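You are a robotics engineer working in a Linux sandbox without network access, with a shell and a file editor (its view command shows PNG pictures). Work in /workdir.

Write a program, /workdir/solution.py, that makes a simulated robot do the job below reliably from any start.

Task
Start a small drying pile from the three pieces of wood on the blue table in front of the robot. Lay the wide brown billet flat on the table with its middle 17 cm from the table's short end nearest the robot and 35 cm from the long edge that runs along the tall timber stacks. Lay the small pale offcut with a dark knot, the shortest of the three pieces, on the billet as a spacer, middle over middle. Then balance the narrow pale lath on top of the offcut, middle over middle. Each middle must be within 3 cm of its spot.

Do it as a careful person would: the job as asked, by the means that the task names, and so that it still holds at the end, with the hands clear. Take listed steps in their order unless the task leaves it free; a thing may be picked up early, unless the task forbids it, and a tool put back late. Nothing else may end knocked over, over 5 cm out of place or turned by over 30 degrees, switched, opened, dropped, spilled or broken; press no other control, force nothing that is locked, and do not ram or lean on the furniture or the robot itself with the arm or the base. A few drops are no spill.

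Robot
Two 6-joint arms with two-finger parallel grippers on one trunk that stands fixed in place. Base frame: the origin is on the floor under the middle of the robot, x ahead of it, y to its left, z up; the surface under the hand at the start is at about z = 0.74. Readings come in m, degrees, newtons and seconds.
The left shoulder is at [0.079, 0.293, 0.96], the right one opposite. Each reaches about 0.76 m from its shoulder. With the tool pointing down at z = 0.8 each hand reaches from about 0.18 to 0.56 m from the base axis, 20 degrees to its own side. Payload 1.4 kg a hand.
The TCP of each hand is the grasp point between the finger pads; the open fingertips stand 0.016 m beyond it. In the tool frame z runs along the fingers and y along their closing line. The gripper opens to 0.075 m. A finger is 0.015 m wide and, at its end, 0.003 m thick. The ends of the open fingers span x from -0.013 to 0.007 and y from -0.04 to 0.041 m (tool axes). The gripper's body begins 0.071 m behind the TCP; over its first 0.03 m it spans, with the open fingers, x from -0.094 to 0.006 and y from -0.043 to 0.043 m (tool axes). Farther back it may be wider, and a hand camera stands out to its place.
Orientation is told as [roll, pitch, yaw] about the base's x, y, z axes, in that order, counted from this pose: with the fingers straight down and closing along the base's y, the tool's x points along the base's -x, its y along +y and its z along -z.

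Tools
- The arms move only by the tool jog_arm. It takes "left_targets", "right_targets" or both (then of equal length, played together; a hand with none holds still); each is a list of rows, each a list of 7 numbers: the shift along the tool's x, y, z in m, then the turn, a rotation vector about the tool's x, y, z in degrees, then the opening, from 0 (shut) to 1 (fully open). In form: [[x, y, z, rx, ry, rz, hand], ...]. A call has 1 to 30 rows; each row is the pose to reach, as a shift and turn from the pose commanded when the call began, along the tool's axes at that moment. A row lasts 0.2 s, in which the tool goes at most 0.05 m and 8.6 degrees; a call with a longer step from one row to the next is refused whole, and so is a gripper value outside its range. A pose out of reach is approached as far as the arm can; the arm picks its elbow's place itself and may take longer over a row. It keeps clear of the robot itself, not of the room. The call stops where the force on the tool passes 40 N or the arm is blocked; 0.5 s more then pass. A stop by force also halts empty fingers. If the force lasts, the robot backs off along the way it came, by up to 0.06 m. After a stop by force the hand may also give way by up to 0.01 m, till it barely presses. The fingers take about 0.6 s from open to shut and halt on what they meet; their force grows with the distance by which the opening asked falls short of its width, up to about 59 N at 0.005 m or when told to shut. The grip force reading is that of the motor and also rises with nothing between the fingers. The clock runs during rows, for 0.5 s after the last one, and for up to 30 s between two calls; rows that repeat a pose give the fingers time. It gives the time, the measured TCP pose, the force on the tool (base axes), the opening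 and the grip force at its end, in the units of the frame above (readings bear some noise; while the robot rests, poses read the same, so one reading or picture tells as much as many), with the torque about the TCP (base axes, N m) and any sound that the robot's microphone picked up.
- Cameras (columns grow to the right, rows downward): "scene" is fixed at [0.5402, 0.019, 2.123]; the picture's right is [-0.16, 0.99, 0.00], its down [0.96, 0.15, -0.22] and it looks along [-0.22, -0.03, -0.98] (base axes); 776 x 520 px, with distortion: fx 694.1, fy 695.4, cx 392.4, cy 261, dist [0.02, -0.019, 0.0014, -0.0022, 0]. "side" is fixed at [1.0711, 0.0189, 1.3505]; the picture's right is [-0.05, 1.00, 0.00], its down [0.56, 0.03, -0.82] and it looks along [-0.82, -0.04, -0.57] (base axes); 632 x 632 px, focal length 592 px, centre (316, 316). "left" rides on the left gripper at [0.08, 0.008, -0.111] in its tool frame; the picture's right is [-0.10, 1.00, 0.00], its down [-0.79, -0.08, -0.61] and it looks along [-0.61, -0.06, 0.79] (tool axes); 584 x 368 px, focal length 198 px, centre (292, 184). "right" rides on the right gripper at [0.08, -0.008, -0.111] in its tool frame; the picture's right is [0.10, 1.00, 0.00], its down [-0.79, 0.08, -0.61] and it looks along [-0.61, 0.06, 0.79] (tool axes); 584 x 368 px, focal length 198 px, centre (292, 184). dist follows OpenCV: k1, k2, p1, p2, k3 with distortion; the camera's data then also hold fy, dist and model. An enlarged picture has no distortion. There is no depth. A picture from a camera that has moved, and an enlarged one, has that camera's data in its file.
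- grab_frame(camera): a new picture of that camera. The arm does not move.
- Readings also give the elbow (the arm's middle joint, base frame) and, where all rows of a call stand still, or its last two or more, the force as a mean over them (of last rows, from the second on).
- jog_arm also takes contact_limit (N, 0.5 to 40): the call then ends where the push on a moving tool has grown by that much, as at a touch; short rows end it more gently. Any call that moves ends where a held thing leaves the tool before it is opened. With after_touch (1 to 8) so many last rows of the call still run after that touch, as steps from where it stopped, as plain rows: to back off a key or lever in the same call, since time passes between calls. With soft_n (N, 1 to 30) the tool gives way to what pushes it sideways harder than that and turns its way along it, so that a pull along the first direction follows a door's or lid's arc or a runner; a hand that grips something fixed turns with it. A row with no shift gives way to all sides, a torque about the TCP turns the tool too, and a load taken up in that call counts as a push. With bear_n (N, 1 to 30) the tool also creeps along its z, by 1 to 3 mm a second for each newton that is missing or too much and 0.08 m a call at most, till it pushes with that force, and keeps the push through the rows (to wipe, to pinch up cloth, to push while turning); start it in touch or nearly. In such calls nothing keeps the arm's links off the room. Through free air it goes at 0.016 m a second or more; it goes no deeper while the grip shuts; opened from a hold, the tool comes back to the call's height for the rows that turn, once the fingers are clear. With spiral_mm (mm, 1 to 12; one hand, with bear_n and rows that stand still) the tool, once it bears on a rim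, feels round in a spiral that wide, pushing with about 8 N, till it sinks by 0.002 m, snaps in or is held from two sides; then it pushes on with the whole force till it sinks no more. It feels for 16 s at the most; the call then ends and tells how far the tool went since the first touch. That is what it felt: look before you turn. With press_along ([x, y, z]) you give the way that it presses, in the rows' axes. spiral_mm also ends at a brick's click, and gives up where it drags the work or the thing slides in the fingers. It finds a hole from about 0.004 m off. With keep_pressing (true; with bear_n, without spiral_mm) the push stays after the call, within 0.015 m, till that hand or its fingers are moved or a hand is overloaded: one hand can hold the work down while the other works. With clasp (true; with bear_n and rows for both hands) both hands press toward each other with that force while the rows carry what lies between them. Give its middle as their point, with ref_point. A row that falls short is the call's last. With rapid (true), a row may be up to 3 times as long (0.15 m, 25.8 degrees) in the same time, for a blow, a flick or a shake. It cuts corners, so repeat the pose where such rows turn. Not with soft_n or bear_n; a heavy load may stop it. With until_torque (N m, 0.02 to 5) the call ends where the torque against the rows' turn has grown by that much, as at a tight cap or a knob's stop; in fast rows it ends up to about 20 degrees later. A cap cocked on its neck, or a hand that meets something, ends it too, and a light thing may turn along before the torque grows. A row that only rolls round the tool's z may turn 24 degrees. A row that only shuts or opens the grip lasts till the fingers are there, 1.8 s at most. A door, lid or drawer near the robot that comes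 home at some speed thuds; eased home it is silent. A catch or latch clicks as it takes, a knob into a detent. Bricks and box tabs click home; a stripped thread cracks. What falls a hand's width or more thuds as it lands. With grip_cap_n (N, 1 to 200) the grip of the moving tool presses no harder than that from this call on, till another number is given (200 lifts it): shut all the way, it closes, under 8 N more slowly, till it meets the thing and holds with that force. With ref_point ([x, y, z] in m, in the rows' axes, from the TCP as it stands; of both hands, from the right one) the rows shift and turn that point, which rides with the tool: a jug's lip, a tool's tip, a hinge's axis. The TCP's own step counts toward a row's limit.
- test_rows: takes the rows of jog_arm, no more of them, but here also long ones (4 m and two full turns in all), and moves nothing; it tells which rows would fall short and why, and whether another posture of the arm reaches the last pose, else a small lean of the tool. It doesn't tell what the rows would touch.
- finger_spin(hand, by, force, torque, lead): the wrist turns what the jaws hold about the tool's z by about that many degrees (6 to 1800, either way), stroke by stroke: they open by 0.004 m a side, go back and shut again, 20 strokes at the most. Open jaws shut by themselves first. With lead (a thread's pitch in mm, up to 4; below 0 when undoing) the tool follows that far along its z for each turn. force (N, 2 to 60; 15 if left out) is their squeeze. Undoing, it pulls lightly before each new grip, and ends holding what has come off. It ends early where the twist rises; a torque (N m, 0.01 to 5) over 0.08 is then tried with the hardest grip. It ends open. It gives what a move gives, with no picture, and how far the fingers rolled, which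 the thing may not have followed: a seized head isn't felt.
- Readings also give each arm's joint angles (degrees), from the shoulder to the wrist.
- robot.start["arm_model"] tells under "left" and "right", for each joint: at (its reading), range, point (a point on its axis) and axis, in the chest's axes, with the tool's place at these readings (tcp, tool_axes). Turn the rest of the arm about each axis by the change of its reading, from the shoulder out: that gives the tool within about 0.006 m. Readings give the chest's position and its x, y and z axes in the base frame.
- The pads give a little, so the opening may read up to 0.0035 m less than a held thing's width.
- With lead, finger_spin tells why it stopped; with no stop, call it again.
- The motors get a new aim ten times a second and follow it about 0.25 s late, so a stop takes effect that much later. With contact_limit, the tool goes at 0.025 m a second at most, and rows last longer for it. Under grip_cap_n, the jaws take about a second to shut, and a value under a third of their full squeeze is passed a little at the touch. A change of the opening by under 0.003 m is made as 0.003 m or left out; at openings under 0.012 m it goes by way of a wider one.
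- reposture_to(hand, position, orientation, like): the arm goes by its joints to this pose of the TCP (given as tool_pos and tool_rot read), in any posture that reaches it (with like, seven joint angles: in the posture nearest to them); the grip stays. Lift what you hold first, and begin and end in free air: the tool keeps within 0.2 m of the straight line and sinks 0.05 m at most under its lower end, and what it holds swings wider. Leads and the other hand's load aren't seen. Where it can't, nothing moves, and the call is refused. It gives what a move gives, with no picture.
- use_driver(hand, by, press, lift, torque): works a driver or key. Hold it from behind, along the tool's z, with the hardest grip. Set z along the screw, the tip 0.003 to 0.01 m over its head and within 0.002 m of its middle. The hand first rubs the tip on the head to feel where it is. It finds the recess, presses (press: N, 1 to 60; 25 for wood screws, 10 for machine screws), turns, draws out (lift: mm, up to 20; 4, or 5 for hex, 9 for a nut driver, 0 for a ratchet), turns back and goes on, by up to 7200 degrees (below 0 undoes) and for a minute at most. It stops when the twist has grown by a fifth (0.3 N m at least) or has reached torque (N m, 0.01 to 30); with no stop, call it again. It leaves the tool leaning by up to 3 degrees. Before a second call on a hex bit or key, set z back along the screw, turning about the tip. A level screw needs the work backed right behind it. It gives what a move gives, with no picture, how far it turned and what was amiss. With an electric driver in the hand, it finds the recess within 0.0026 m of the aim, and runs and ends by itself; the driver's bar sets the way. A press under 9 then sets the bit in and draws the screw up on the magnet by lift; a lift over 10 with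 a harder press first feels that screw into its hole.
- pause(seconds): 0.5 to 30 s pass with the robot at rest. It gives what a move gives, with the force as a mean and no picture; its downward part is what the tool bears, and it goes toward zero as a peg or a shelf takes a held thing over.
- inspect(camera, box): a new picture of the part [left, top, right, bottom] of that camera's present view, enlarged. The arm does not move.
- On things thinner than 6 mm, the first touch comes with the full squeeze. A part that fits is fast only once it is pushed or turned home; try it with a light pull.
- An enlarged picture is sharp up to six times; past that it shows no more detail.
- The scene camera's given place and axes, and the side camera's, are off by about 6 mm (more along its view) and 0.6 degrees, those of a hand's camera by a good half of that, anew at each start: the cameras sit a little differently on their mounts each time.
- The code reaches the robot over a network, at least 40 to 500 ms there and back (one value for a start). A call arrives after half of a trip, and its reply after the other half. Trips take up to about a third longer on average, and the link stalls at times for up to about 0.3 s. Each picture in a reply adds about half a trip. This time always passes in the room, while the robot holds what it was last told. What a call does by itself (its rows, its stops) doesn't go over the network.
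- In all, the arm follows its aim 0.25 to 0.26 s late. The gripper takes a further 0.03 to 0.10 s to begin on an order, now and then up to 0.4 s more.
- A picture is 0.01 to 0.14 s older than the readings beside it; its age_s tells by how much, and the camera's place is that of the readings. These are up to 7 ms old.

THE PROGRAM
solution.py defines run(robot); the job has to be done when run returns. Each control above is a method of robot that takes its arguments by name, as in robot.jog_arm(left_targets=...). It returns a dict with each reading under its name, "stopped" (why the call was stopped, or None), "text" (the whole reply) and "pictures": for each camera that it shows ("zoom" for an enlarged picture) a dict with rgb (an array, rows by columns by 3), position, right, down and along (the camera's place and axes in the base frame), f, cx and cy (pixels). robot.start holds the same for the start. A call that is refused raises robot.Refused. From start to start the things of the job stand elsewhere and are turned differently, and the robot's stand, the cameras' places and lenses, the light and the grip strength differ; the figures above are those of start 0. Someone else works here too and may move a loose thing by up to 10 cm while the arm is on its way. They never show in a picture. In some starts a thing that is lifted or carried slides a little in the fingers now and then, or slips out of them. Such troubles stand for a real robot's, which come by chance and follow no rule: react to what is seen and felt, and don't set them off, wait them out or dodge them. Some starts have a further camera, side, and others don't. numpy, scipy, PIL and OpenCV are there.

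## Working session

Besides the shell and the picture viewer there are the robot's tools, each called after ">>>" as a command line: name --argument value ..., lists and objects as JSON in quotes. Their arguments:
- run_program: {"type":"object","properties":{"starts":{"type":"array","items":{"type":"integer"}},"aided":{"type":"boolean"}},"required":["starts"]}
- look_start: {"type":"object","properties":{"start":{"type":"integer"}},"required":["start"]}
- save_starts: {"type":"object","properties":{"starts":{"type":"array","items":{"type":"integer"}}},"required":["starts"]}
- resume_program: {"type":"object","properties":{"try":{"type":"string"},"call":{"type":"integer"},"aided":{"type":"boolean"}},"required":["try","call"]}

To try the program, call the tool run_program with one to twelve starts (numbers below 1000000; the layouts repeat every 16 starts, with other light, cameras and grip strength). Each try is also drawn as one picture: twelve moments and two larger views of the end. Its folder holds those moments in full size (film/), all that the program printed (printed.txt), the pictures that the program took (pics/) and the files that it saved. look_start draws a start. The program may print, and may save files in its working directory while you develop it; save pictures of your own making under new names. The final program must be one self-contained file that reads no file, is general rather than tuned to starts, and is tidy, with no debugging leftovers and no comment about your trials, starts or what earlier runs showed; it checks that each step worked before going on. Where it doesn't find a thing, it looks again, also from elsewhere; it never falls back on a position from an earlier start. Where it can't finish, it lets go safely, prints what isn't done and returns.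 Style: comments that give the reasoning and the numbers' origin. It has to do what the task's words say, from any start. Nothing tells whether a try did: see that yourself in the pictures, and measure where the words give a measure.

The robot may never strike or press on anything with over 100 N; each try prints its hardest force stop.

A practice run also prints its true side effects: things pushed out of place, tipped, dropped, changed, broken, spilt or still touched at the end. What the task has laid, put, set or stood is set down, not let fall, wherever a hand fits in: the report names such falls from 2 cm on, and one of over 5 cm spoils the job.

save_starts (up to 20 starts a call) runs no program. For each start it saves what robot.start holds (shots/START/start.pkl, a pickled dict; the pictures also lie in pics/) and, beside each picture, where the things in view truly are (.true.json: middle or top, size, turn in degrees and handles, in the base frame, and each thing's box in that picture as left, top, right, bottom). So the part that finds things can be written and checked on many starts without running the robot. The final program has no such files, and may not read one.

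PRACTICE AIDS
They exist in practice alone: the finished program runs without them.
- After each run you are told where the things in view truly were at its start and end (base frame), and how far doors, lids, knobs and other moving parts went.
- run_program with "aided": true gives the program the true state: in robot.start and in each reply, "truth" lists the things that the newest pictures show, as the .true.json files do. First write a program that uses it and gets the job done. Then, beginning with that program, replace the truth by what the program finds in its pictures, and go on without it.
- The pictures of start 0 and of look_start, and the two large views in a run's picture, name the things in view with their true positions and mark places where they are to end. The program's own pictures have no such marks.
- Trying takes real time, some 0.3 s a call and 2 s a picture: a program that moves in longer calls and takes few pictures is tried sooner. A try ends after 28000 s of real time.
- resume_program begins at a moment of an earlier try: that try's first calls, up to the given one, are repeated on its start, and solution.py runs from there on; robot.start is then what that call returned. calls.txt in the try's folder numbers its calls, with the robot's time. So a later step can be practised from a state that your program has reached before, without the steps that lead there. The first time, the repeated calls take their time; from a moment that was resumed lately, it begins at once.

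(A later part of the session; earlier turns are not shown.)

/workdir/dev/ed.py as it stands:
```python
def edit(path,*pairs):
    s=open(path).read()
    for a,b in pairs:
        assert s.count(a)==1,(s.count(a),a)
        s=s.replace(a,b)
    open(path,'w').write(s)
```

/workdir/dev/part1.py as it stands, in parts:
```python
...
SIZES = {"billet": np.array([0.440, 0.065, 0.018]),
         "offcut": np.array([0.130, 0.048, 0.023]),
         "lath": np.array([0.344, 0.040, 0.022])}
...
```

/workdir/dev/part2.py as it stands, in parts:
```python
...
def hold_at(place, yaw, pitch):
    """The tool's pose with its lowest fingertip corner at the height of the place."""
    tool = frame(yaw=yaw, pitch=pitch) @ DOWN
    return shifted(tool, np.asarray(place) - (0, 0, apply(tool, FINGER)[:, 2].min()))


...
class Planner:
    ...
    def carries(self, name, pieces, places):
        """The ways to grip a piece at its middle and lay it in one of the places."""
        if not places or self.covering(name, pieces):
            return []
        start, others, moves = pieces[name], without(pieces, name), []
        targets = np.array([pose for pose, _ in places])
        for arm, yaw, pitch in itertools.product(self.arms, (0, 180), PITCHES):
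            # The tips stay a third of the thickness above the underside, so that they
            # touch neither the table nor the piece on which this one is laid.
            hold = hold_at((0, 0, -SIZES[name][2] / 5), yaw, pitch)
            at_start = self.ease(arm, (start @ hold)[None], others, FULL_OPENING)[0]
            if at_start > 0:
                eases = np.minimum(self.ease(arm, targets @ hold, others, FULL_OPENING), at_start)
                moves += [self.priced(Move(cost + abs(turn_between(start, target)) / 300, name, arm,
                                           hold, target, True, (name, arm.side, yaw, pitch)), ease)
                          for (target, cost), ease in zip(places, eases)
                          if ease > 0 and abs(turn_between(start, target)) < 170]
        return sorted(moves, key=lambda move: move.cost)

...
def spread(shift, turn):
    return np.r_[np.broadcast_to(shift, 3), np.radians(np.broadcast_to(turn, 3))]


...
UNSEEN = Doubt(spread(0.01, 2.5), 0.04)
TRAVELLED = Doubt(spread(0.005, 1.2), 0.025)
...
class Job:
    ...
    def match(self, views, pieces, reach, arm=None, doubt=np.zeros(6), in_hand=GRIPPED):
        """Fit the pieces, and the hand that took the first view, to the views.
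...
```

```bash
cd /workdir/dev && sed -n 416,700p part2.py; cat tail.py; cat build.sh summ.py tr.sh
```

```text
# ------------------------------------------------------------ doing the job

def spread(shift, turn):
    return np.r_[np.broadcast_to(shift, 3), np.radians(np.broadcast_to(turn, 3))]


# How far off the hand's pose may be (m, degrees) and how far to search for edges:
# before the first look, after a long move, and after a short one.
Doubt = namedtuple("Doubt", "hand reach")
UNSEEN = Doubt(spread(0.01, 2.5), 0.04)
TRAVELLED = Doubt(spread(0.005, 1.2), 0.025)
NUDGED = Doubt(spread(0.003, 0.6), 0.015)
# The same for a piece: a flat one can only slide and turn on its support, and
# one in the jaws can only move in their plane.
FLAT = spread((0.004, 0.004, 1e-4), (0.01, 0.01, 1.5))
LEANING = spread(0.004, 3.0)
GRIPPED = spread((0.0015, 0.0005, 0.0005), 0.3)
SLID = spread((0.015, 0.0007, 0.004), (0.7, 5.0, 0.7))
FEELING_DEPTH = 0.02  # how far below its expected height a surface is still felt for
ROUNDS = 16  # three moves do the job; the rest are for making room and for mishaps


class Job:
    def __init__(self, robot):
        self.robot = robot
        self.arms = [Arm(robot, side) for side in ("left", "right")]
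        self.table, self.planner, self.pieces = None, None, {}

    def view(self, camera, picture=None):
        picture = picture or self.robot.grab_frame(camera=camera)["pictures"][camera]
        pose, screens = camera_pose(picture), [PLATE_MIDDLE + CORNERS * PLATE_SIZE / 2]
        for arm in self.arms:
            if arm.side == camera:
                arm.read = pose @ inv(arm.given_mount)  # fresher than the last move's
                pose = arm.pose @ arm.mount
            screens += arm.screens(arm.side == camera)
        return View(picture, pose, screens)

    def match(self, views, pieces, reach, arm=None, doubt=np.zeros(6), in_hand=GRIPPED):
        """Fit the pieces, and the hand that took the first view, to the views.

        Returns the hand's pose, the pieces' poses and the pieces absent in each view.
        """
        cameras = [view.pose for view in views]
        load = arm and arm.load

        def model(x):
            hand = arm and arm.pose @ step(x[:6])
            poses = {name: (hand @ arm.in_hand if name == load else pose) @ step(change)
                     for (name, pose), change in zip(pieces.items(), x[6:].reshape(-1, 6))}
            return ([hand @ arm.mount, *cameras[1:]] if arm else cameras), poses

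        spreads = [in_hand if name == load else FLAT if is_level(pose) else LEANING
                   for name, pose in pieces.items()]
        x, absent = fit(views, self.table, model, np.concatenate([doubt, *spreads]), reach)
        return arm and arm.pose @ step(x[:6]), model(x)[1], absent

    def look(self, arm, doubt, *concerned):
        """Renew what is known of the hand and the pieces, from its camera and from above."""
        views = [self.view(arm.side), self.view("scene")]
        hand, pieces, (near, above) = self.match(views, self.pieces, doubt.reach, arm, doubt.hand)
        if arm.load in near | above:
            hand, pieces, (near, above) = self.match(views, self.pieces, UNSEEN.reach, arm, doubt.hand, SLID)
        # The hand's camera sees the farther pieces too poorly to overrule the one above.
        astray = above | (near & {arm.load, *concerned})
        if astray:
            raise Setback(f"not where it should be: {', '.join(sorted(astray))}")
        arm.seen_at(hand)
        self.pieces = pieces
        if arm.load:
            arm.in_hand = inv(hand) @ pieces[arm.load]

    def viewpoints(self):
        """Views of the table: from above, and then from wherever else there is one."""
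        yield self.view("scene")
        if "side" in self.robot.start["pictures"]:
            yield self.view("side")
        for arm in self.arms:
            arm.follow([arm.lookout], BRISK)
            view = self.view(arm.side)
            arm.park()
            yield view

    def survey(self):
        """Find the table and all pieces, with both arms out of the way."""
        for arm in self.arms:
            arm.park()
        expected, found = self.pieces, {}
        for view in self.viewpoints():
            self.table = self.table or find_table(view)
            if not self.table:
                continue
            if expected:
                # What is still where it was left is known even if mostly covered.
                _, pieces, (absent,) = self.match([view], expected, 0.015)
                expected, found = {}, without(pieces, *absent)
            if len(found) < len(SIZES):
                _, pieces, (absent,) = self.match([view], {**find_pieces(view, self.table), **found}, 0.015)
                found = {**without(pieces, *absent), **found}
            if len(found) == len(SIZES):
                self.pieces = {}
                for name in sorted(found, key=lambda name: found[name][2, 3]):
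                    self.lay(name, found[name])
                return
        self.pieces = {}
        raise Setback("cannot find the " + (" and the ".join(without(SIZES, *found)) if self.table else "table"))

    def lay(self, name, pose):
        """Note a piece as lying there, on whatever is under it."""
        self.pieces[name] = resting(name, pose[:2, 3], yaw_of(pose), without(self.pieces, name))

    def take_bearings(self, first_views):
        """Fix the pile's spot, and get each hand's drift from its first picture."""
        on_left = self.table.stacks_on_left([self.view("scene"), *(view for view, _ in first_views)])
        across = self.table.width - FROM_STACK_EDGE if on_left else FROM_STACK_EDGE
        self.planner = Planner(self.arms, self.table, self.table.pose @ frame((FROM_NEAR_END, across, 0)))
        for arm, (view, read) in zip(self.arms, first_views):
            parked, arm.read = arm.read, read
            hand, _, (absent,) = self.match([view], self.pieces, UNSEEN.reach, arm, UNSEEN.hand)
            if len(absent) < 2:
                arm.seen_at(hand)
            arm.read = parked

    def approach(self, move, grip):
        """Bring the fingertips to 2 cm over the piece, looking on the way."""
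        arm, name = move.arm, move.name
        arm.grip = grip
        arm.follow([hovering(self.pieces[name] @ move.hold)], BRISK)
        self.look(arm, Doubt(TRAVELLED.hand, UNSEEN.reach), name)
        low = SIZES[name][2] / 2 + 0.02 - apply(move.hold, FINGER)[:, 2].min()
        arm.follow([raised(self.pieces[name] @ move.hold, low)], LADEN)
        self.look(arm, NUDGED, name)

    def pick(self, move):
        arm, name = move.arm, move.name
        self.approach(move, 1.0)
        for _ in range(3):
            # A fingertip that lands on the wood stops the hand at least 12 mm too high.
            if arm.lower(self.pieces[name] @ move.hold) < 0.007:
                break
            arm.follow([raised(arm.pose, 0.025)], CREEP)
            self.look(arm, NUDGED, name)
        else:
            raise Setback(f"the fingers do not get round the {name}")
        self.look(arm, NUDGED, name)
        arm.set_grip(0.0)
        if not arm.holds(name):
            raise Setback(f"the jaws shut to {arm.opening:.3f} m, which is not the {name}")
        # The jaws square and centre the piece; along their plane it stays as it lay.
        offset = change_from(arm.pose @ inv(move.hold), self.pieces[name]) * (1, 0, 1, 0, 1, 0)
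        arm.load, arm.in_hand = name, inv(move.hold) @ step(offset)

    def check_load(self, arm, doubt, *concerned):
        if not arm.holds(arm.load):
            raise Setback(f"the {arm.load} has slipped out of the fingers")
        self.look(arm, doubt, *concerned)

    def convey(self, arm, target):
        """Carry the load to just above the target."""
        start = arm.pose @ arm.in_hand
        poses = route(arm.load, start, target, without(self.pieces, arm.load)) @ inv(arm.in_hand)
        arm.follow(poses, LADEN)

    def release(self, arm):
        self.lay(arm.load, arm.pose @ arm.in_hand)
        arm.load = None
        arm.set_grip(1.0)

    def carry(self, move):
        arm, name = move.arm, move.name
        origin = self.pieces[name]
        # The target goes with the piece under it, which each look measures anew.
        base, under = self.planner.base_of(name, self.pieces)
        piled = apart(base, move.target) < 0.001

        def target():
            now, _ = self.planner.base_of(name, self.pieces)
            return shifted(move.target, piled * (now - base)[:3, 3])

        self.pick(move)
        try:
            arm.settle(raised(arm.pose, CLEARANCE), 0.008, CREEP)
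            self.check_load(arm, NUDGED)
            self.convey(arm, target())
            self.check_load(arm, TRAVELLED, *under)
            arm.lower(raised(target(), 0.012) @ inv(arm.in_hand))
            self.check_load(arm, NUDGED, *under)
            if abs(arm.lower(target() @ inv(arm.in_hand), FEELING_DEPTH)) > 0.012:
                raise Setback(f"the {name} comes to rest at the wrong height")
        except Setback:
            self.put_back(arm, origin)
            raise
        self.release(arm)

    def put_back(self, arm, origin):
        """If the load is still in the hand, set it down where it came from."""
        if arm.holds(arm.load):
            self.convey(arm, origin)
            arm.lower(origin @ inv(arm.in_hand), FEELING_DEPTH)
            self.release(arm)

    def draw(self, move):
        """Slide a piece with the shut fingertips, whose rubber grips better than the paint."""
        arm, name = move.arm, move.name
        shift = (move.target - self.pieces[name])[:3, 3]
        self.approach(move, 0.0)
        if abs(arm.lower(self.pieces[name] @ move.hold, FEELING_DEPTH)) > 0.01:
            raise Setback(f"the fingertips do not meet the {name}")
        start, heading, commanded = arm.pose, unit(shift), 0.0
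        for _ in range(4):
            # The fingertips trail the command by centimetres, so go on for the rest.
            rest = norm(shift) - (arm.pose - start)[:3, 3] @ heading
            if rest < 0.01:
                break
            arm.slide(rest * heading, start[:3, :3], 10)
            commanded += rest
        # Unbend the wrist before lifting, or the fingers would flick over the wood.
        arm.slide(((arm.pose - start)[:3, 3] @ heading - commanded) * heading, start[:3, :3], 4)
        self.pieces[name] = shifted(self.pieces[name], shift)

    def let_go(self):
        """Open any hand that is still shut on something."""
        for arm in self.arms:
            if arm.load and arm.holds(arm.load):
                arm.lower(arm.pose, HOVER_Z - TABLE_Z)
            if arm.grip < 1 and (arm.load or arm.opening > 0.01):
                arm.set_grip(1.0)
            arm.load = None

    def run(self):
        """Work until the pile stands; return what is left undone."""
        first_views = [(self.view(arm.side, self.robot.start["pictures"][arm.side]), arm.read)
                       for arm in self.arms]
        undone = list(SIZES)
        for rounds_left in range(ROUNDS, -1, -1):
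            move = None
            try:
                self.let_go()
                self.survey()
                if not self.planner:
                    self.take_bearings(first_views)
                undone = self.planner.open_steps(self.pieces)
                if not undone or not rounds_left:
                    break
                move = self.planner.next_move(self.pieces)
                if not move:
                    print(f"There is no way to get the {undone[0]} to its place.")
                    break
                (self.carry if move.carried else self.draw)(move)
            except (Setback, self.robot.Refused) as trouble:
                print(f"Looking again: {trouble}.")
                if move:
                    self.planner.failures[move.way] += 1
        return undone


def run(robot):
    undone = Job(robot).run()
    print(f"Not done: the {' and the '.join(undone)} not laid." if undone else "The pile stands.")


# ---- DEV LOGGING (not in the final file)
import pickle as _pk, traceback as _tb
_LOG, _TR = [], []
_NM={'wide wooden billet':'billet','wooden offcut':'offcut','short pale lath':'lath'}
np.set_printoptions(precision=1,suppress=True,linewidth=200)
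def _t(*a): _TR.append(' '.join(str(x) for x in a))
def _rpy(p): return Rotation.from_matrix(p[:3,:3]).as_euler('xyz',degrees=True)
class _Proxy:
    def __init__(s,r): s.r=r; s.start=r.start; s.Refused=r.Refused; s.truth={}; s.clock=0
    def grab_frame(s,camera):
        a=s.r.grab_frame(camera=camera)
        for t in a.get('truth',[]) if isinstance(a.get('truth',[]),list) else a['truth'].get('things',[]):
            if t['name'] in _NM: s.truth[_NM[t['name']]]=t
        return a
    def jog_arm(s,**k):
        a=s.r.jog_arm(**k); h='left' if 'left_targets' in k else 'right'; r=k[h+'_targets']; s.clock=a['clock']
        _t('   jog %.1f'%a['clock'],h[0],len(r),np.array(r[-1][:3])*1000,np.array(r[-1][3:]),[x for x in k if 'targ' not in x] or '','->',np.array(a[h+'_tool_pos'])*1000,a[h+'_tool_rot'],'F',a[h+'_force'],'w',a[h+'_grip_width'],a[h+'_grip_force'],a['stopped'] or '', ('SOUND '+a['text']) if 'thud' in a['text'] or 'sound' in a['text'].lower() else '')
        return a
_match=Job.match
def _m(self,views,pieces,reach,arm=None,doubt=np.zeros(6),in_hand=GRIPPED):
    rec=dict(views=[(v.picture,v.pose.copy(),v.screens) for v in views],pieces=dict(pieces),reach=reach,doubt=doubt,table=(self.table.pose,self.table.width),
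             arm=arm and dict(pose=arm.pose,mount=arm.mount,load=arm.load,in_hand=arm.in_hand,side=arm.side),truth=dict(self.robot.truth))
    hand,P,astray=out=_match(self,views,pieces,reach,arm,doubt,in_hand); astray=astray if any(astray) else None
    rec.update(hand=hand,after=dict(P),spread=in_hand,astray=astray,cams=[v.pose for v in views]); _LOG.append(rec)
    msg='look#%d'%(len(_LOG)-1)
    if arm:
        msg+=' %s dhand %s %s drift %s %s'%(arm.side[0],(hand-arm.pose)[:3,3]*1000,np.degrees(Rotation.from_matrix(hand[:3,:3]@arm.pose[:3,:3].T).as_rotvec()),(hand-arm.read)[:3,3]*1000,np.degrees(Rotation.from_matrix(hand[:3,:3]@arm.read[:3,:3].T).as_rotvec()))
    for n,p in P.items():
        msg+=' | %s %s %s'%(n[0],p[:3,3]*1000,_rpy(p))
        t=self.robot.truth.get(n)
        if t: msg+=' err %s tilt %s'%((p[:3,3]-t['centre'])*1000,t['tilt'])
    _t(msg,'ASTRAY %s'%astray if astray else '')
    return out
Job.match=_m
for _n in ('carry','draw'):
    def _w(self,move,_f=getattr(Job,_n),_n=_n):
        _t('==',_n,move.way,'cost %.1f'%move.cost,move.target[:3,3]*1000,'%.0f'%yaw_of(move.target)); print(_n,*move.way,end='; ')
        try: _f(self,move)
        except Exception as e: _t('!!',repr(e)); raise
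    setattr(Job,_n,_w)
_td=Arm.lower
def _td2(self,pose,depth=0.0):
    r=_td(self,pose,depth); _t('  touch' if depth else '  lower','above %.1f'%(r*1000),'lateral',(self.pose-pose)[:2,3]*1000); return r
Arm.lower=_td2
_run=run
def run(robot):
    p=_Proxy(robot)
    try: _run(p); print('clock',p.clock)
    except Exception: print(_tb.format_exc()[-900:])
    open('trace.txt','w').write('\n'.join(_TR)); _pk.dump(_LOG,open('log.pkl','wb'))
#!/bin/sh
cd /workdir/dev
if [ "$1" = final ]; then cat part1.py part2.py > ../solution.py; else cat part1.py part2.py tail.py > ../solution.py; fi
python3 -m py_compile ../solution.py && wc -l ../solution.py
import sys,glob,re
for f in sorted(glob.glob(f'/workdir/runs/{sys.argv[1]}/trace.txt')):
    out=[]; F=0
    for l in open(f):
        l=re.sub(r'\s+',' ',l.strip())
        if l.startswith('=='): out.append('\n   '+l.split("'")[1][0]+('D' if 'draw' in l else ''))
        m=re.match(r'(touch|lower) above (\S+) lateral \[(.*)\]',l)
        if m: x=[float(v) for v in m[3].split()]; out.append('%s%s/%.1f'%(m[1][0],m[2],(x[0]**2+x[1]**2)**.5))
        m=re.search(r' F \[(.*?)\]',l)
        if m: F=max(F,float(m[1].split(',')[2]))
        if l.startswith('!!'): out.append(l[:70])
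        if 'ASTRAY' in l: out.append(l.split()[0]+l.split('ASTRAY')[1].replace('set()','-'))
        if 'SOUND' in l: out.append('SOUND')
    print(f.split('/')[-2],'Fz',F,' '.join(out).replace('\n',' ;') )
#!/bin/sh
# tr.sh run from to : compact trace; only the named piece's columns (4th arg) are kept
sed 's/  */ /g; s/\[ /[/g; s/ \]/]/g' /workdir/runs/$1/trace.txt | sed -n "$2,$3p" | python3 -c "
import sys
keep='$4'
for l in sys.stdin:
    p=l.rstrip().split(' | ')
    print(' | '.join([p[0]]+[q for q in p[1:] if q[0] in keep]), 'ASTRAY'+l.split('ASTRAY')[1].rstrip() if 'ASTRAY' in l and p[-1][0] not in keep else '')
"
```

```bash
cd /workdir/dev && cat ov.py replay.py t_plan.py ed.py common.py
```

```text
from common import *
import sys
exec(open('/workdir/dev/part1.py').read()+open('/workdir/dev/part2.py').read())
def mkview(pic,pose,screens):
    v=View(pic,pose); v.screens=screens; return v
def overlay(rec,k,sc=2,crop=None):
    pic,_,screens=rec['views'][k]; v=mkview(pic,rec['cams'][k],screens); tb=Table(*rec['table']); P=rec['after']
    im=cv2.resize(pic['rgb'],None,fx=sc,fy=sc,interpolation=cv2.INTER_CUBIC).copy()
    # screens
    H,W=pic['rgb'].shape[:2]; uv=np.stack(np.meshgrid(np.arange(0,W,1),np.arange(0,H,1)),-1).reshape(-1,2)
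    d=np.c_[(uv[:,0]+.5-pic['cx'])/pic['f'],(uv[:,1]+.5-pic['cy'])/pic['f'],np.ones(len(uv))]*3
    m=np.zeros(len(uv),bool)
    for b in screens: m|=blocks(b,np.zeros(3),d)
    m=cv2.resize(m.reshape(H,W).astype(np.uint8),None,fx=sc,fy=sc,interpolation=cv2.INTER_NEAREST)
    cv2.drawContours(im,cv2.findContours(m,cv2.RETR_LIST,cv2.CHAIN_APPROX_NONE)[0],-1,(255,0,255),1)
    info={}
    for n in P:
        e=Edges(v,n,P,tb,0.004); close=abs(e.misses(v.pose,P[n]))<3*e.noise
        info[n]=(int(e.sides.sum()),int(e.sides[e.sharp][close].sum()),int(e.ends.sum()),int(e.ends[e.sharp][close].sum()))
        loc,_=silhouette(n,P[n],v.eye)
        for p in (v.pixels(apply(P[n],loc))+.5)*sc:
            if abs(p).max()<5000: cv2.circle(im,tuple(int(x) for x in p),1,(255,0,0),-1)
        for p in (v.pixels(apply(P[n],e.local[close]))+.5)*sc: cv2.circle(im,tuple(int(x) for x in p),1,(0,255,0),-1)
    if pic['rgb'].shape[1]>700:
        c=v.pixels(np.array([[0.42,tb.pose[1,3]+.34,.74]]))[0]*sc; x0=int(max(0,c[0]-230*sc)); y0=int(max(0,c[1]-150*sc))
        im=im[y0:y0+300*sc,x0:x0+460*sc]
    return im,info
if __name__=='__main__':
    L=pickle.load(open(f'/workdir/runs/{sys.argv[1]}/log.pkl','rb')); ims=[];lab=[]
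    for a in sys.argv[2:]:
        i,*ks=a.split(':'); rec=L[int(i)]
        for k in ([int(x) for x in ks] or range(len(rec['views']))):
            im,info=overlay(rec,k); ims.append(im); lab.append(f'{i}:{k}'); print(i,k,info,rec['astray'])
    montage(ims,'/workdir/pics/o.png',cols=2,W=800,H=510,labels=lab)
from ov import *
import glob, types
np.set_printoptions(precision=1,suppress=True,linewidth=200)
def records(pat):
    for f in sorted(glob.glob(f'/workdir/runs/{pat}/log.pkl')):
        for i,r in enumerate(pickle.load(open(f,'rb'))): yield f.split('/')[-2],i,r
def rematch(r,hand=None,pieces=None,doubt=None,reach=None,in_hand=None,views=None):
    job=types.SimpleNamespace(table=Table(*r['table']))
    arm=r['arm'] and types.SimpleNamespace(**r['arm'])
    if hand is not None: arm.pose=hand
    vs=views or [mkview(*v) for v in r['views']]
    return Job.match(job,vs,pieces or r['pieces'],reach or r['reach'],arm,r['doubt'] if doubt is None else doubt,GRIPPED if in_hand is None else in_hand)
from common import *
import time,sys
exec(open('part1.py').read()+open('part2.py').read())
np.set_printoptions(precision=3,suppress=True,linewidth=170)
NM={'wide wooden billet':'billet','wooden offcut':'offcut','short pale lath':'lath'}
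class R: pass
r=R(); r.start=load(0)
arms=[Arm(r,s) for s in ('left','right')]
print([a.slack(a.read[None]) for a in arms],[a.slack(np.array([a.rest,a.lookout])) for a in arms])
def simulate(P,tb,spot,verbose=True):
    pl=Planner(arms,tb,spot); out=[]
    for k in range(10):
        if not pl.open_steps(P): return True,out
        t=time.time(); m=pl.next_move(P)
        if not m: return False,out
        out.append('%s%s %s c%.1f ->(%.2f,%.2f,%d) %.0fs'%(m.name[0],'' if m.carried else ' DRAW',m.way[1][0]+str(m.way[2:]),m.cost,*m.target[:2,3],yaw_of(m.target),time.time()-t))
        P[m.name]=m.target
    return False,out
def layout(i):
    T=truth(i); g=T['far table top']['top']
    return {NM[n]:lying(NM[n],T[n]['centre'],T[n]['yaw']+90) for n in NM},Table(frame((g[0]-.17,g[1]-.343,.74)),.686),frame((g[0],g[1]+.005,.74))
if __name__=='__main__':
  for i in range(16):
    ok,out=simulate(*layout(i)); print(i,ok,' | '.join(out))
def edit(path,*pairs):
    s=open(path).read()
    for a,b in pairs:
        assert s.count(a)==1,(s.count(a),a)
        s=s.replace(a,b)
    open(path,'w').write(s)
import pickle, json, glob, cv2, numpy as np
def load(i): return pickle.load(open(f'/workdir/shots/{i}/start.pkl','rb'))
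def truth(i):
    T={}
    for f in glob.glob(f'/workdir/shots/{i}/pics/*.true.json'):
        for t in json.load(open(f))['things']: T[t['name']]=t
    return T
def KD(p):
    return np.array([[p['f'],0,p['cx']],[0,p.get('fy',p['f']),p['cy']],[0,0,1.]]), np.array(p.get('dist',np.zeros(5)),float)
def proj(p,X):
    K,D=KD(p); R=np.array([p['right'],p['down'],p['along']])
    Y=(np.asarray(X,float).reshape(-1,3)-p['position'])@R.T
    return cv2.projectPoints(Y,np.zeros(3),np.zeros(3),K,D)[0].reshape(-1,2)
def ray(p,uv):
    K,D=KD(p); R=np.array([p['right'],p['down'],p['along']])
    n=cv2.undistortPoints(np.array(uv,float).reshape(-1,1,2),K,D).reshape(-1,2)
    return np.c_[n,np.ones(len(n))]@R
def tri(obs):
    A=np.zeros((3,3));b=np.zeros(3)
    for p,uv in obs:
        d=ray(p,uv)[0];d/=np.linalg.norm(d);M=np.eye(3)-np.outer(d,d);A+=M;b+=M@p['position']
    return np.linalg.solve(A,b)
def ortho(p,z,x0=0,x1=1.1,y0=-0.7,y1=0.6,res=0.002):
    xs=np.arange(x0,x1,res);ys=np.arange(y0,y1,res)
    X,Y=np.meshgrid(xs,ys,indexing='ij')
    uv=proj(p,np.c_[X.ravel(),Y.ravel(),np.full(X.size,z)]).reshape(*X.shape,2).astype(np.float32)
    return cv2.remap(p['rgb'],uv[...,0],uv[...,1],cv2.INTER_LINEAR)
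def montage(ims,path,cols=3,W=640,H=420,labels=None):
    out=[]
    for i,im in enumerate(ims):
        h,w=im.shape[:2]; sc=min(W/w,H/h)
        im=cv2.resize(im,None,fx=sc,fy=sc,interpolation=cv2.INTER_AREA); o=np.zeros((H,W,3),np.uint8); o[:im.shape[0],:im.shape[1]]=im[:H,:W]
        if labels: cv2.putText(o,str(labels[i]),(5,18),0,0.6,(255,255,0),2)
        out.append(o)
    while len(out)%cols: out.append(out[0]*0)
    cv2.imwrite(path,np.vstack([np.hstack(out[r:r+cols]) for r in range(0,len(out),cols)])[...,::-1])
```

```bash
cd /workdir/dev && python3 - <<'EOF'
from ed import edit
edit('part2.py',
("""# The same for a piece: a flat one can only slide and turn on its support, and
# one in the jaws can only move in their plane.
FLAT = spread((0.004, 0.004, 1e-4), (0.01, 0.01, 1.5))
LEANING = spread(0.004, 3.0)
GRIPPED = spread((0.0015, 0.0005, 0.0005), 0.3)
SLID = spread((0.015, 0.0007, 0.004), (0.7, 5.0, 0.7))
""","""# The same for a piece: a flat one can only slide and turn on its support, and
# one in the jaws can only slide and swing in their plane.
FLAT = spread((0.004, 0.004, 1e-4), (0.01, 0.01, 1.5))
LEANING = spread(0.004, 3.0)
GRIPPED = spread((0.012, 0.001, 0.01), (0.7, 5.0, 0.7))
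"""),
("doubt=np.zeros(6), in_hand=GRIPPED):","doubt=np.zeros(6)):"),
("spreads = [in_hand if name == load","spreads = [GRIPPED if name == load"),
("""        hand, pieces, (near, above) = self.match(views, self.pieces, doubt.reach, arm, doubt.hand)
        if arm.load in near | above:
            hand, pieces, (near, above) = self.match(views, self.pieces, UNSEEN.reach, arm, doubt.hand, SLID)
""","""        reach = TRAVELLED.reach if arm.load else doubt.reach  # a load may have slid
        hand, pieces, (near, above) = self.match(views, self.pieces, reach, arm, doubt.hand)
"""),
("""            # The tips stay a third of the thickness above the underside, so that they
            # touch neither the table nor the piece on which this one is laid.
            hold = hold_at((0, 0, -SIZES[name][2] / 5), yaw, pitch)
""","""            # The tips stay 4 mm above the underside, twice the error of a look, so that
            # they touch neither the table nor the piece on which this one is laid.
            hold = hold_at((0, 0, 0.004 - SIZES[name][2] / 2), yaw, pitch)
"""),
("at least 12 mm too high","at least 14 mm too high"),
)
edit('tail.py',
("doubt=np.zeros(6),in_hand=GRIPPED):","doubt=np.zeros(6)):"),
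("arm,doubt,in_hand); astray","arm,doubt); astray"),
("spread=in_hand,",""),
)
edit('replay.py',(",GRIPPED if in_hand is None else in_hand)",")"))
edit('ov.py',("info[n]=(int(e.sides.sum()),int(e.sides[e.sharp][close].sum()),int(e.ends.sum()),int(e.ends[e.sharp][close].sum()))","info[n]=(len(close),int(close.sum()),bool(e.absent))"))
EOF
./build.sh
```

```text
1270 ../solution.py
```

>>> run_program --starts '[2,4,5,11,12,14,26,31]' --aided true

```text
start 2: the program ran to its end; ended at 188 s after 141 calls; force stops 0; side effects: none; picture: runs/011_start2/film.png
truly, at the start (base frame, m): wide wooden billet middle [0.271, -0.037, 0.749], turned 180.0 degrees; far table top top [0.37, -0.03, 0.74], turned 90.0 degrees; wooden offcut middle [0.341, 0.233, 0.751], turned 90.0 degrees; short pale lath middle [0.429, -0.297, 0.751], turned 90.0 degrees
truly, at the end (base frame, m): wide wooden billet middle [0.372, -0.028, 0.749], turned 160.0 degrees; far table top top [0.37, -0.03, 0.74], turned 90.0 degrees; wooden offcut middle [0.371, -0.029, 0.77], turned 70.0 degrees; short pale lath middle [0.368, -0.03, 0.792], turned 160.0 degrees
carry billet right 0 0; carry offcut left 0 0; carry lath right 0 0; The pile stands.
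clock 187.9

start 4: the program ran to its end; ended at 172 s after 147 calls; force stops 0; side effects: none; picture: runs/011_start4/film.png
truly, at the start (base frame, m): wide wooden billet middle [0.357, 0.035, 0.749], turned 180.0 degrees; far table top top [0.42, -0.03, 0.74], turned 90.0 degrees; wooden offcut middle [0.471, 0.266, 0.751], turned 90.0 degrees; short pale lath middle [0.538, -0.29, 0.751], turned 90.0 degrees
truly, at the end (base frame, m): wide wooden billet middle [0.426, -0.027, 0.749], turned 180.0 degrees; far table top top [0.42, -0.03, 0.74], turned 90.0 degrees; wooden offcut middle [0.429, -0.033, 0.77], turned 89.0 degrees; short pale lath middle [0.43, -0.036, 0.792], turned 180.0 degrees
carry billet right 0 0; carry offcut left 0 -18; carry lath right 0 -10; The pile stands.
clock 171.7

start 5: the program ran to its end; ended at 167 s after 141 calls; force stops 0; side effects: none; picture: runs/011_start5/film.png
truly, at the start (base frame, m): wide wooden billet middle [0.368, -0.003, 0.749], turned 180.0 degrees; far table top top [0.42, -0.08, 0.74], turned 90.0 degrees; wooden offcut middle [0.478, 0.229, 0.751], turned 90.0 degrees; short pale lath middle [0.527, -0.365, 0.751], turned 90.0 degrees
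truly, at the end (base frame, m): wide wooden billet middle [0.418, -0.08, 0.749], turned 180.0 degrees; far table top top [0.42, -0.08, 0.74], turned 90.0 degrees; wooden offcut middle [0.42, -0.082, 0.77], turned 89.0 degrees; short pale lath middle [0.419, -0.083, 0.792], turned 180.0 degrees
carry billet right 0 0; carry offcut left 0 -25; carry lath right 0 -10; The pile stands.
clock 166.9

start 11: the program ran to its end; ended at 177 s after 142 calls; force stops 0; side effects: none; picture: runs/011_start11/film.png
truly, at the start (base frame, m): wide wooden billet middle [0.241, 0.027, 0.749], turned 180.0 degrees; far table top top [0.37, -0.08, 0.74], turned 90.0 degrees; wooden offcut middle [0.456, 0.238, 0.751], turned 90.0 degrees; short pale lath middle [0.505, -0.358, 0.751], turned 90.0 degrees
truly, at the end (base frame, m): wide wooden billet middle [0.368, -0.078, 0.749], turned -179.0 degrees; far table top top [0.37, -0.08, 0.74], turned 90.0 degrees; wooden offcut middle [0.37, -0.082, 0.77], turned 90.0 degrees; short pale lath middle [0.372, -0.076, 0.792], turned -180.0 degrees
carry billet left 180 -10; carry offcut left 0 -10; carry lath right 0 0; The pile stands.
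clock 176.7

start 12: the program ran to its end; ended at 196 s after 134 calls; force stops 0; side effects: none; picture: runs/011_start12/film.png
truly, at the start (base frame, m): wide wooden billet middle [0.261, -0.041, 0.749], turned 180.0 degrees; far table top top [0.37, -0.08, 0.74], turned 90.0 degrees; wooden offcut middle [0.294, 0.219, 0.751], turned 90.0 degrees; short pale lath middle [0.444, -0.393, 0.751], turned 90.0 degrees
truly, at the end (base frame, m): wide wooden billet middle [0.372, -0.071, 0.749], turned 180.0 degrees; far table top top [0.37, -0.08, 0.74], turned 90.0 degrees; wooden offcut middle [0.37, -0.071, 0.77], turned 104.0 degrees; short pale lath middle [0.371, -0.066, 0.792], turned -180.0 degrees
carry billet right 0 0; carry offcut left 0 0; carry lath right 0 0; The pile stands.
clock 195.7

start 14: the program ran to its end; ended at 179 s after 135 calls; force stops 0; side effects: none; picture: runs/011_start14/film.png
truly, at the start (base frame, m): wide wooden billet middle [0.241, -0.055, 0.749], turned 180.0 degrees; far table top top [0.37, -0.08, 0.74], turned 90.0 degrees; wooden offcut middle [0.341, 0.24, 0.751], turned 90.0 degrees; short pale lath middle [0.509, -0.394, 0.751], turned 90.0 degrees
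truly, at the end (base frame, m): wide wooden billet middle [0.371, -0.077, 0.749], turned 180.0 degrees; far table top top [0.37, -0.08, 0.74], turned 90.0 degrees; wooden offcut middle [0.373, -0.083, 0.77], turned 90.0 degrees; short pale lath middle [0.371, -0.081, 0.792], turned 180.0 degrees
carry billet right 0 0; carry offcut left 0 -10; carry lath right 0 -10; The pile stands.
clock 178.5

start 26: the program ran to its end; ended at 209 s after 151 calls; force stops 0; side effects: none; picture: runs/011_start26/film.png
truly, at the start (base frame, m): wide wooden billet middle [0.34, 0.1, 0.749], turned -180.0 degrees; far table top top [0.47, 0.02, 0.74], turned 90.0 degrees; wooden offcut middle [0.463, 0.282, 0.751], turned 90.0 degrees; short pale lath middle [0.609, -0.277, 0.751], turned 90.0 degrees
truly, at the end (base frame, m): wide wooden billet middle [0.477, 0.027, 0.749], turned -150.0 degrees; far table top top [0.47, 0.02, 0.74], turned 90.0 degrees; wooden offcut middle [0.481, 0.024, 0.77], turned 119.0 degrees; short pale lath middle [0.482, 0.025, 0.792], turned 75.0 degrees
carry billet left 180 -18; carry offcut left 0 -18; carry lath right 0 -25; The pile stands.
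clock 208.4

start 31: the program ran to its end; ended at 250 s after 191 calls; force stops 0; side effects: none; picture: runs/011_start31/film.png
truly, at the start (base frame, m): wide wooden billet middle [0.235, -0.031, 0.749], turned 180.0 degrees; far table top top [0.37, -0.08, 0.74], turned 90.0 degrees; wooden offcut middle [0.433, 0.197, 0.751], turned 90.0 degrees; short pale lath middle [0.518, -0.247, 0.751], turned 90.0 degrees
truly, at the end (base frame, m): wide wooden billet middle [0.377, -0.074, 0.749], turned 140.0 degrees; far table top top [0.37, -0.08, 0.74], turned 90.0 degrees; wooden offcut middle [0.379, -0.077, 0.77], turned 50.0 degrees; short pale lath middle [0.379, -0.074, 0.792], turned 140.0 degrees
carry billet left 180 -10; carry offcut left 0 -18; carry lath right 0 -10; Looking again: not where it should be: lath.
carry lath right 0 -18; The pile stands.
clock 249.7
```

```bash
cd /workdir/dev && python3 summ.py '011*'; grep -n "ASTRAY\|==\|!!" ../runs/011_start31/trace.txt | cut -c1-150
```

```text
011_start11 Fz 5.2  ;   b l0.8/0.8 l0.1/1.6 t-2.3/1.8  ;   o l-2.1/1.9 l1.0/1.4 t0.2/1.5  ;   l l-0.3/1.4 l-1.6/1.8 t-0.4/0.7
011_start12 Fz 5.7  ;   b l-0.3/0.6 l0.2/1.4 t-4.6/1.8  ;   o l0.8/0.5 l-1.1/0.4 t-0.2/0.6  ;   l l0.1/1.5 l-1.4/0.8 t0.8/0.8
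011_start14 Fz 4.6  ;   b l0.1/0.9 l-0.6/0.9 t-0.9/1.1  ;   o l0.5/1.6 l-2.8/2.9 t1.8/0.5  ;   l l-1.2/0.2 l-0.1/0.0 t0.7/1.8
011_start2 Fz 5.9  ;   b l0.8/1.6 l-1.5/2.1 t2.2/0.6  ;   o l-0.1/0.8 l1.1/1.0 t-1.0/0.9  ;   l l-1.1/0.6 l-1.8/0.6 t1.0/2.3
011_start26 Fz 5.7  ;   b l0.9/2.8 l0.6/1.0 t-3.9/1.4  ;   o l-3.4/2.8 l-4.9/1.1 t1.9/0.6  ;   l l1.4/0.1 l0.8/1.0 t0.0/1.9
011_start31 Fz 6.0  ;   b l1.4/3.4 l0.6/2.2 t-3.6/1.0  ;   o l-1.5/0.4 l-0.5/1.0 t0.7/2.1  ;   l l-2.8/2.6 l-0.7/0.9 look#22 [-, {'lath'}] t10.0/0.9 !! Setback('not where it should be: lath')  ;   l l-3.1/2.3 l-0.7/0.6 t-1.6/0.6
011_start4 Fz 6.1  ;   b l1.3/0.7 l0.2/0.9 t-4.6/0.9  ;   o l-1.4/0.4 l0.9/0.4 t1.1/1.8  ;   l l1.3/3.8 l-0.3/0.9 t-1.5/0.5
011_start5 Fz 6.3  ;   b l-3.1/0.5 l0.0/1.0 t-3.5/1.9  ;   o l-3.8/3.3 l-0.8/0.5 t-0.5/2.2  ;   l l-1.9/0.3 l1.4/1.0 t0.4/1.1
6:== carry ('billet', 'left', 180, -10) cost 3.1 [387.1 -79.1 749. ] 50
51:== carry ('offcut', 'left', 0, -18) cost 1.1 [389.9 -80.  769.5] -40
95:== carry ('lath', 'right', 0, -10) cost 0.8 [392. -83. 792.] 50
125:look#22 r dhand [0.1 0.2 0.4] [-0.   0.   0.1] drift [12.9 -7.1 -0.6] [ 0.5 -0.5  0.5] | b [389.5 -80.3 749. ] [ 0.  -0.  50.2] err [12.5 -6.3 -0.
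139:!! Setback('not where it should be: lath')
143:== carry ('lath', 'right', 0, -18) cost 1.0 [392.  -83.1 792. ] 50
```

View /workdir/runs/011_start31/film.png

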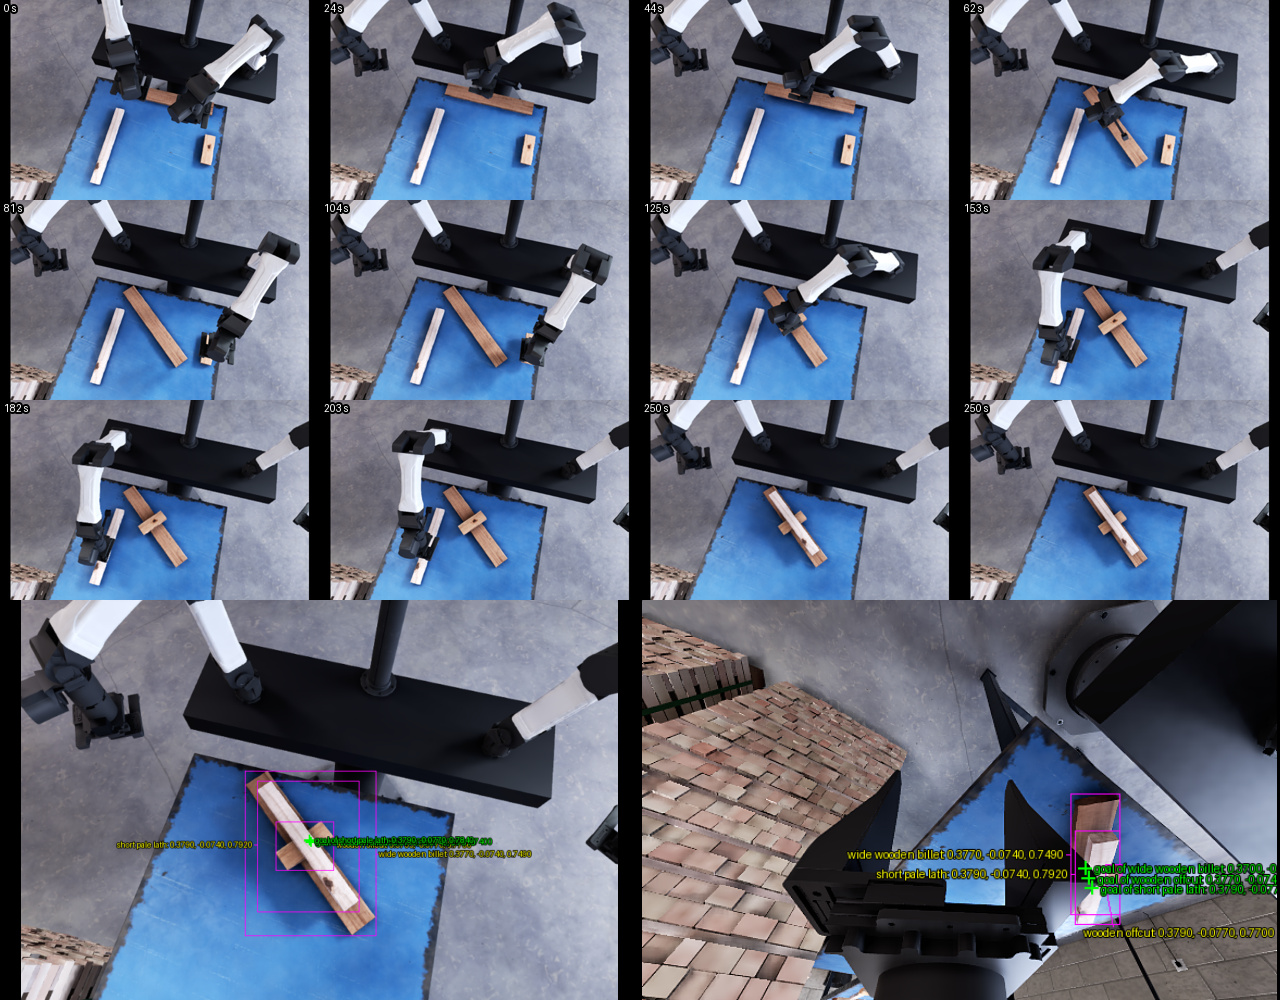

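```bash
cd /workdir/dev && ./tr.sh 011_start31 108 140 l | cut -c1-260; python3 ov.py 011_start31 21 22
```

```text
 jog 150.8 r 2 [-0.2 1. 4.1] [0. 0.1 -0.1 1.] -> [516.3 -245.1 764.6] [-0.5, -9.2, 0.0] F [-2.0, 0.7, 1.1] w 0.0749 0.0 
 jog 152.0 r 2 [-1. -0.3 4.2] [0. -0.2 -0. 1.] -> [515.3 -245.8 758.6] [-0.6, -8.7, 0.0] F [-5.8, 0.0, 1.3] w 0.0749 0.0 
 lower above -2.8 lateral [-2.6 -0.4] 
look#19 r dhand [-0. 0.4 1.] [0. -0. 0.1] drift [13.2 -6.5 0.5] [0.5 -0.6 0.4] | l [531.1 -252.5 751.] [-0. -0. 0.3] err [13.1 -5.5 -0.] tilt 0 
 jog 154.7 r 2 [0. 0. 0.] [0. 0. 0. 0.] -> [518.5 -245.5 758.5] [-0.5, -9.4, 0.1] F [-5.1, -1.7, 0.4] w 0.0398 51.9 
 jog 156.4 r 5 [-4.1 -0.2 -24.7] [0. -0. -0. 0.] -> [511.2 -245.8 765.8] [-0.8, -7.4, 0.2] F [2.6, -0.2, -3.6] w 0.0398 52.0 
 jog 158.0 r 4 [-9.5 0. -16.6] [-0.3 -2. 0.1 0.] -> [516.8 -245.9 783.] [-0.6, -8.8, 0.1] F [0.1, -0.1, -4.1] w 0.0398 52.1 
look#20 r dhand [-0.3 0.3 -0.9] [0. -0. 0.1] drift [13. -6.2 -0.3] [0.6 -0.6 0.5] | l [528.6 -251.9 773.5] [-0.1 0.4 0.3] err [12.6 -4.9 -1.5] tilt 1 
 jog 163.6 r 20 [128.4 169. -65.6] [-8.4 -0.4 -49.3 0.] -> [382.8 -77.7 830.] [-0.8, -9.6, 49.4] F [4.2, 2.7, -2.0] w 0.0394 50.9 
look#21 r dhand [-0.2 -1.1 -0.7] [-0. 0.1 -0.1] drift [12.8 -7.3 -1.1] [0.5 -0.5 0.4] | l [393.2 -85.2 817.4] [-0.8 0.2 49.4] err [11.2 -6.2 2.4] tilt 1 
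 jog 165.7 r 2 [-0.6 2.9 4.1] [-1. -0.2 -0.8 0.] -> [381.9 -75.7 828.6] [-0.4, -9.9, 50.4] F [3.1, 1.8, -1.0] w 0.0394 51.4 
 jog 166.9 r 2 [1. 2.4 3.9] [-0.5 0.2 0.2 0.] -> [381.3 -74.2 827.3] [0.0, -10.3, 50.5] F [1.7, 0.6, -0.8] w 0.0394 51.0 
 jog 168.0 r 2 [1.8 1. 3.7] [-0. 0.6 0.3 0.] -> [379.7 -73.2 825.4] [0.0, -10.1, 50.4] F [-2.3, -2.1, -1.1] w 0.0394 51.1 
 jog 169.1 r 2 [1.6 -0.9 3.8] [-0.1 0.4 0.2 0.] -> [378.6 -74.2 820.6] [0.3, -9.4, 50.4] F [1.0, -0.5, -0.4] w 0.0394 51.7 
 jog 170.2 r 2 [0.1 -1.1 4.] [0.2 -0.3 0.2 0.] -> [381.4 -73.2 819.5] [0.0, -10.0, 50.3] F [0.2, -0.6, 0.0] w 0.0394 51.0 
 jog 171.4 r 2 [2.5 0.4 3.] [-0.1 0.3 0.1 0.] -> [380.5 -73.8 816.4] [0.1, -10.0, 50.3] F [-0.6, -0.5, -0.5] w 0.0394 50.8 
 lower above -0.7 lateral [0.7 0.6] 
look#22 r dhand [0.1 0.2 0.4] [-0. 0. 0.1] drift [12.9 -7.1 -0.6] [0.5 -0.5 0.5] | l [391.4 -80.8 803.1] [0. 0.8 50.8] err [11.4 -6.8 1.1] tilt 1 ASTRAY [set(), {'lath'}]
 jog 177.2 r 20 [44.6 -217.9 9.4] [9.2 0.2 49.4 0.] -> [517.5 -244.9 795.3] [-0.5, -9.3, 0.3] F [-1.0, 0.9, -1.5] w 0.0394 49.0 
 jog 178.3 r 2 [-1.4 -0.2 4.3] [0. -0.6 0.1 0.] -> [521.3 -245.8 794.2] [-0.4, -10.2, 0.1] F [-1.9, -1.3, -0.8] w 0.0394 49.7 
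 jog 179.5 r 2 [2.4 0.7 3.6] [0.1 0.3 -0.1 0.] -> [519.9 -245.5 790.4] [-0.4, -10.2, 0.1] F [0.7, -0.4, 0.7] w 0.0394 49.7 
 jog 180.7 r 2 [1. 0.4 3.9] [0.1 0.3 -0.1 0.] -> [517.3 -245.5 783.7] [-0.6, -9.4, 0.0] F [-4.8, -0.5, -0.4] w 0.0394 49.5 
 jog 181.8 r 2 [-1.6 0.5 4.3] [-0.1 -0.5 -0.1 0.] -> [521. -245. 782.] [-0.6, -10.3, 0.1] F [-1.8, -0.6, -2.1] w 0.0394 49.2 
 jog 183.0 r 2 [2.1 -0.1 3.7] [-0.1 0.4 -0.1 0.] -> [520.9 -244.9 780.9] [-0.6, -10.3, 0.1] F [0.7, -0.7, 0.3] w 0.0394 50.0 
 jog 184.1 r 2 [2. -0.2 3.7] [-0.1 0.4 -0.1 0.] -> [517.6 -245.2 775.8] [-0.7, -9.5, 0.1] F [-1.3, -0.9, 0.9] w 0.0394 49.7 
 jog 185.3 r 2 [-1.3 0.2 4.3] [-0.2 -0.4 -0.1 0.] -> [518.6 -245.4 774.5] [-0.6, -9.5, 0.1] F [-6.6, -1.0, 1.7] w 0.0394 50.3 
 jog 186.4 r 2 [-0.3 0.3 4.1] [-0.1 -0.4 -0.1 0.] -> [518.7 -245.6 774.3] [-0.6, -9.6, 0.0] F [2.4, 1.1, 4.0] w 0.0394 49.9 
 jog 187.5 r 2 [-0.2 0.5 4.1] [-0.1 -0.3 -0.2 0.] -> [518.8 -245.3 774.1] [-0.6, -9.8, 0.1] F [3.5, 0.2, 6.0] w 0.0394 50.2 
 jog 188.6 r 2 [-1.4 -0.1 -7.9] [0. 0. 0. 0.] -> [518.8 -245.4 774.5] [-0.6, -9.8, 0.1] F [1.3, 0.4, 3.1] w 0.0394 49.7 
 touch above 10.0 lateral [-0.8 -0.3] 
 jog 190.4 r 2 [0. 0. 0.] [0. 0. 0. 1.] -> [518.6 -245.4 774.8] [-0.6, -9.8, 0.1] F [0.2, 0.8, -0.8] w 0.0749 0.0 
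!! Setback('not where it should be: lath') 
 jog 192.3 r 6 [-6. -0.4 -34.5] [0. 0. 0. 1.] -> [518.3 -245.1 795.2] [-0.2, -9.9, 0.3] F [0.6, 0.2, -2.7] w 0.0749 0.0 
21 0 {'billet': (1, 1, False), 'lath': (26, 26, False), 'offcut': (41, 41, False)} None
21 1 {'billet': (60, 60, False), 'lath': (31, 31, False), 'offcut': (0, 0, False)} None
22 0 {'billet': (20, 20, False), 'lath': (28, 28, False), 'offcut': (40, 40, False)} [set(), {'lath'}]
22 1 {'billet': (60, 60, False), 'lath': (31, 31, True), 'offcut': (0, 0, False)} [set(), {'lath'}]
```

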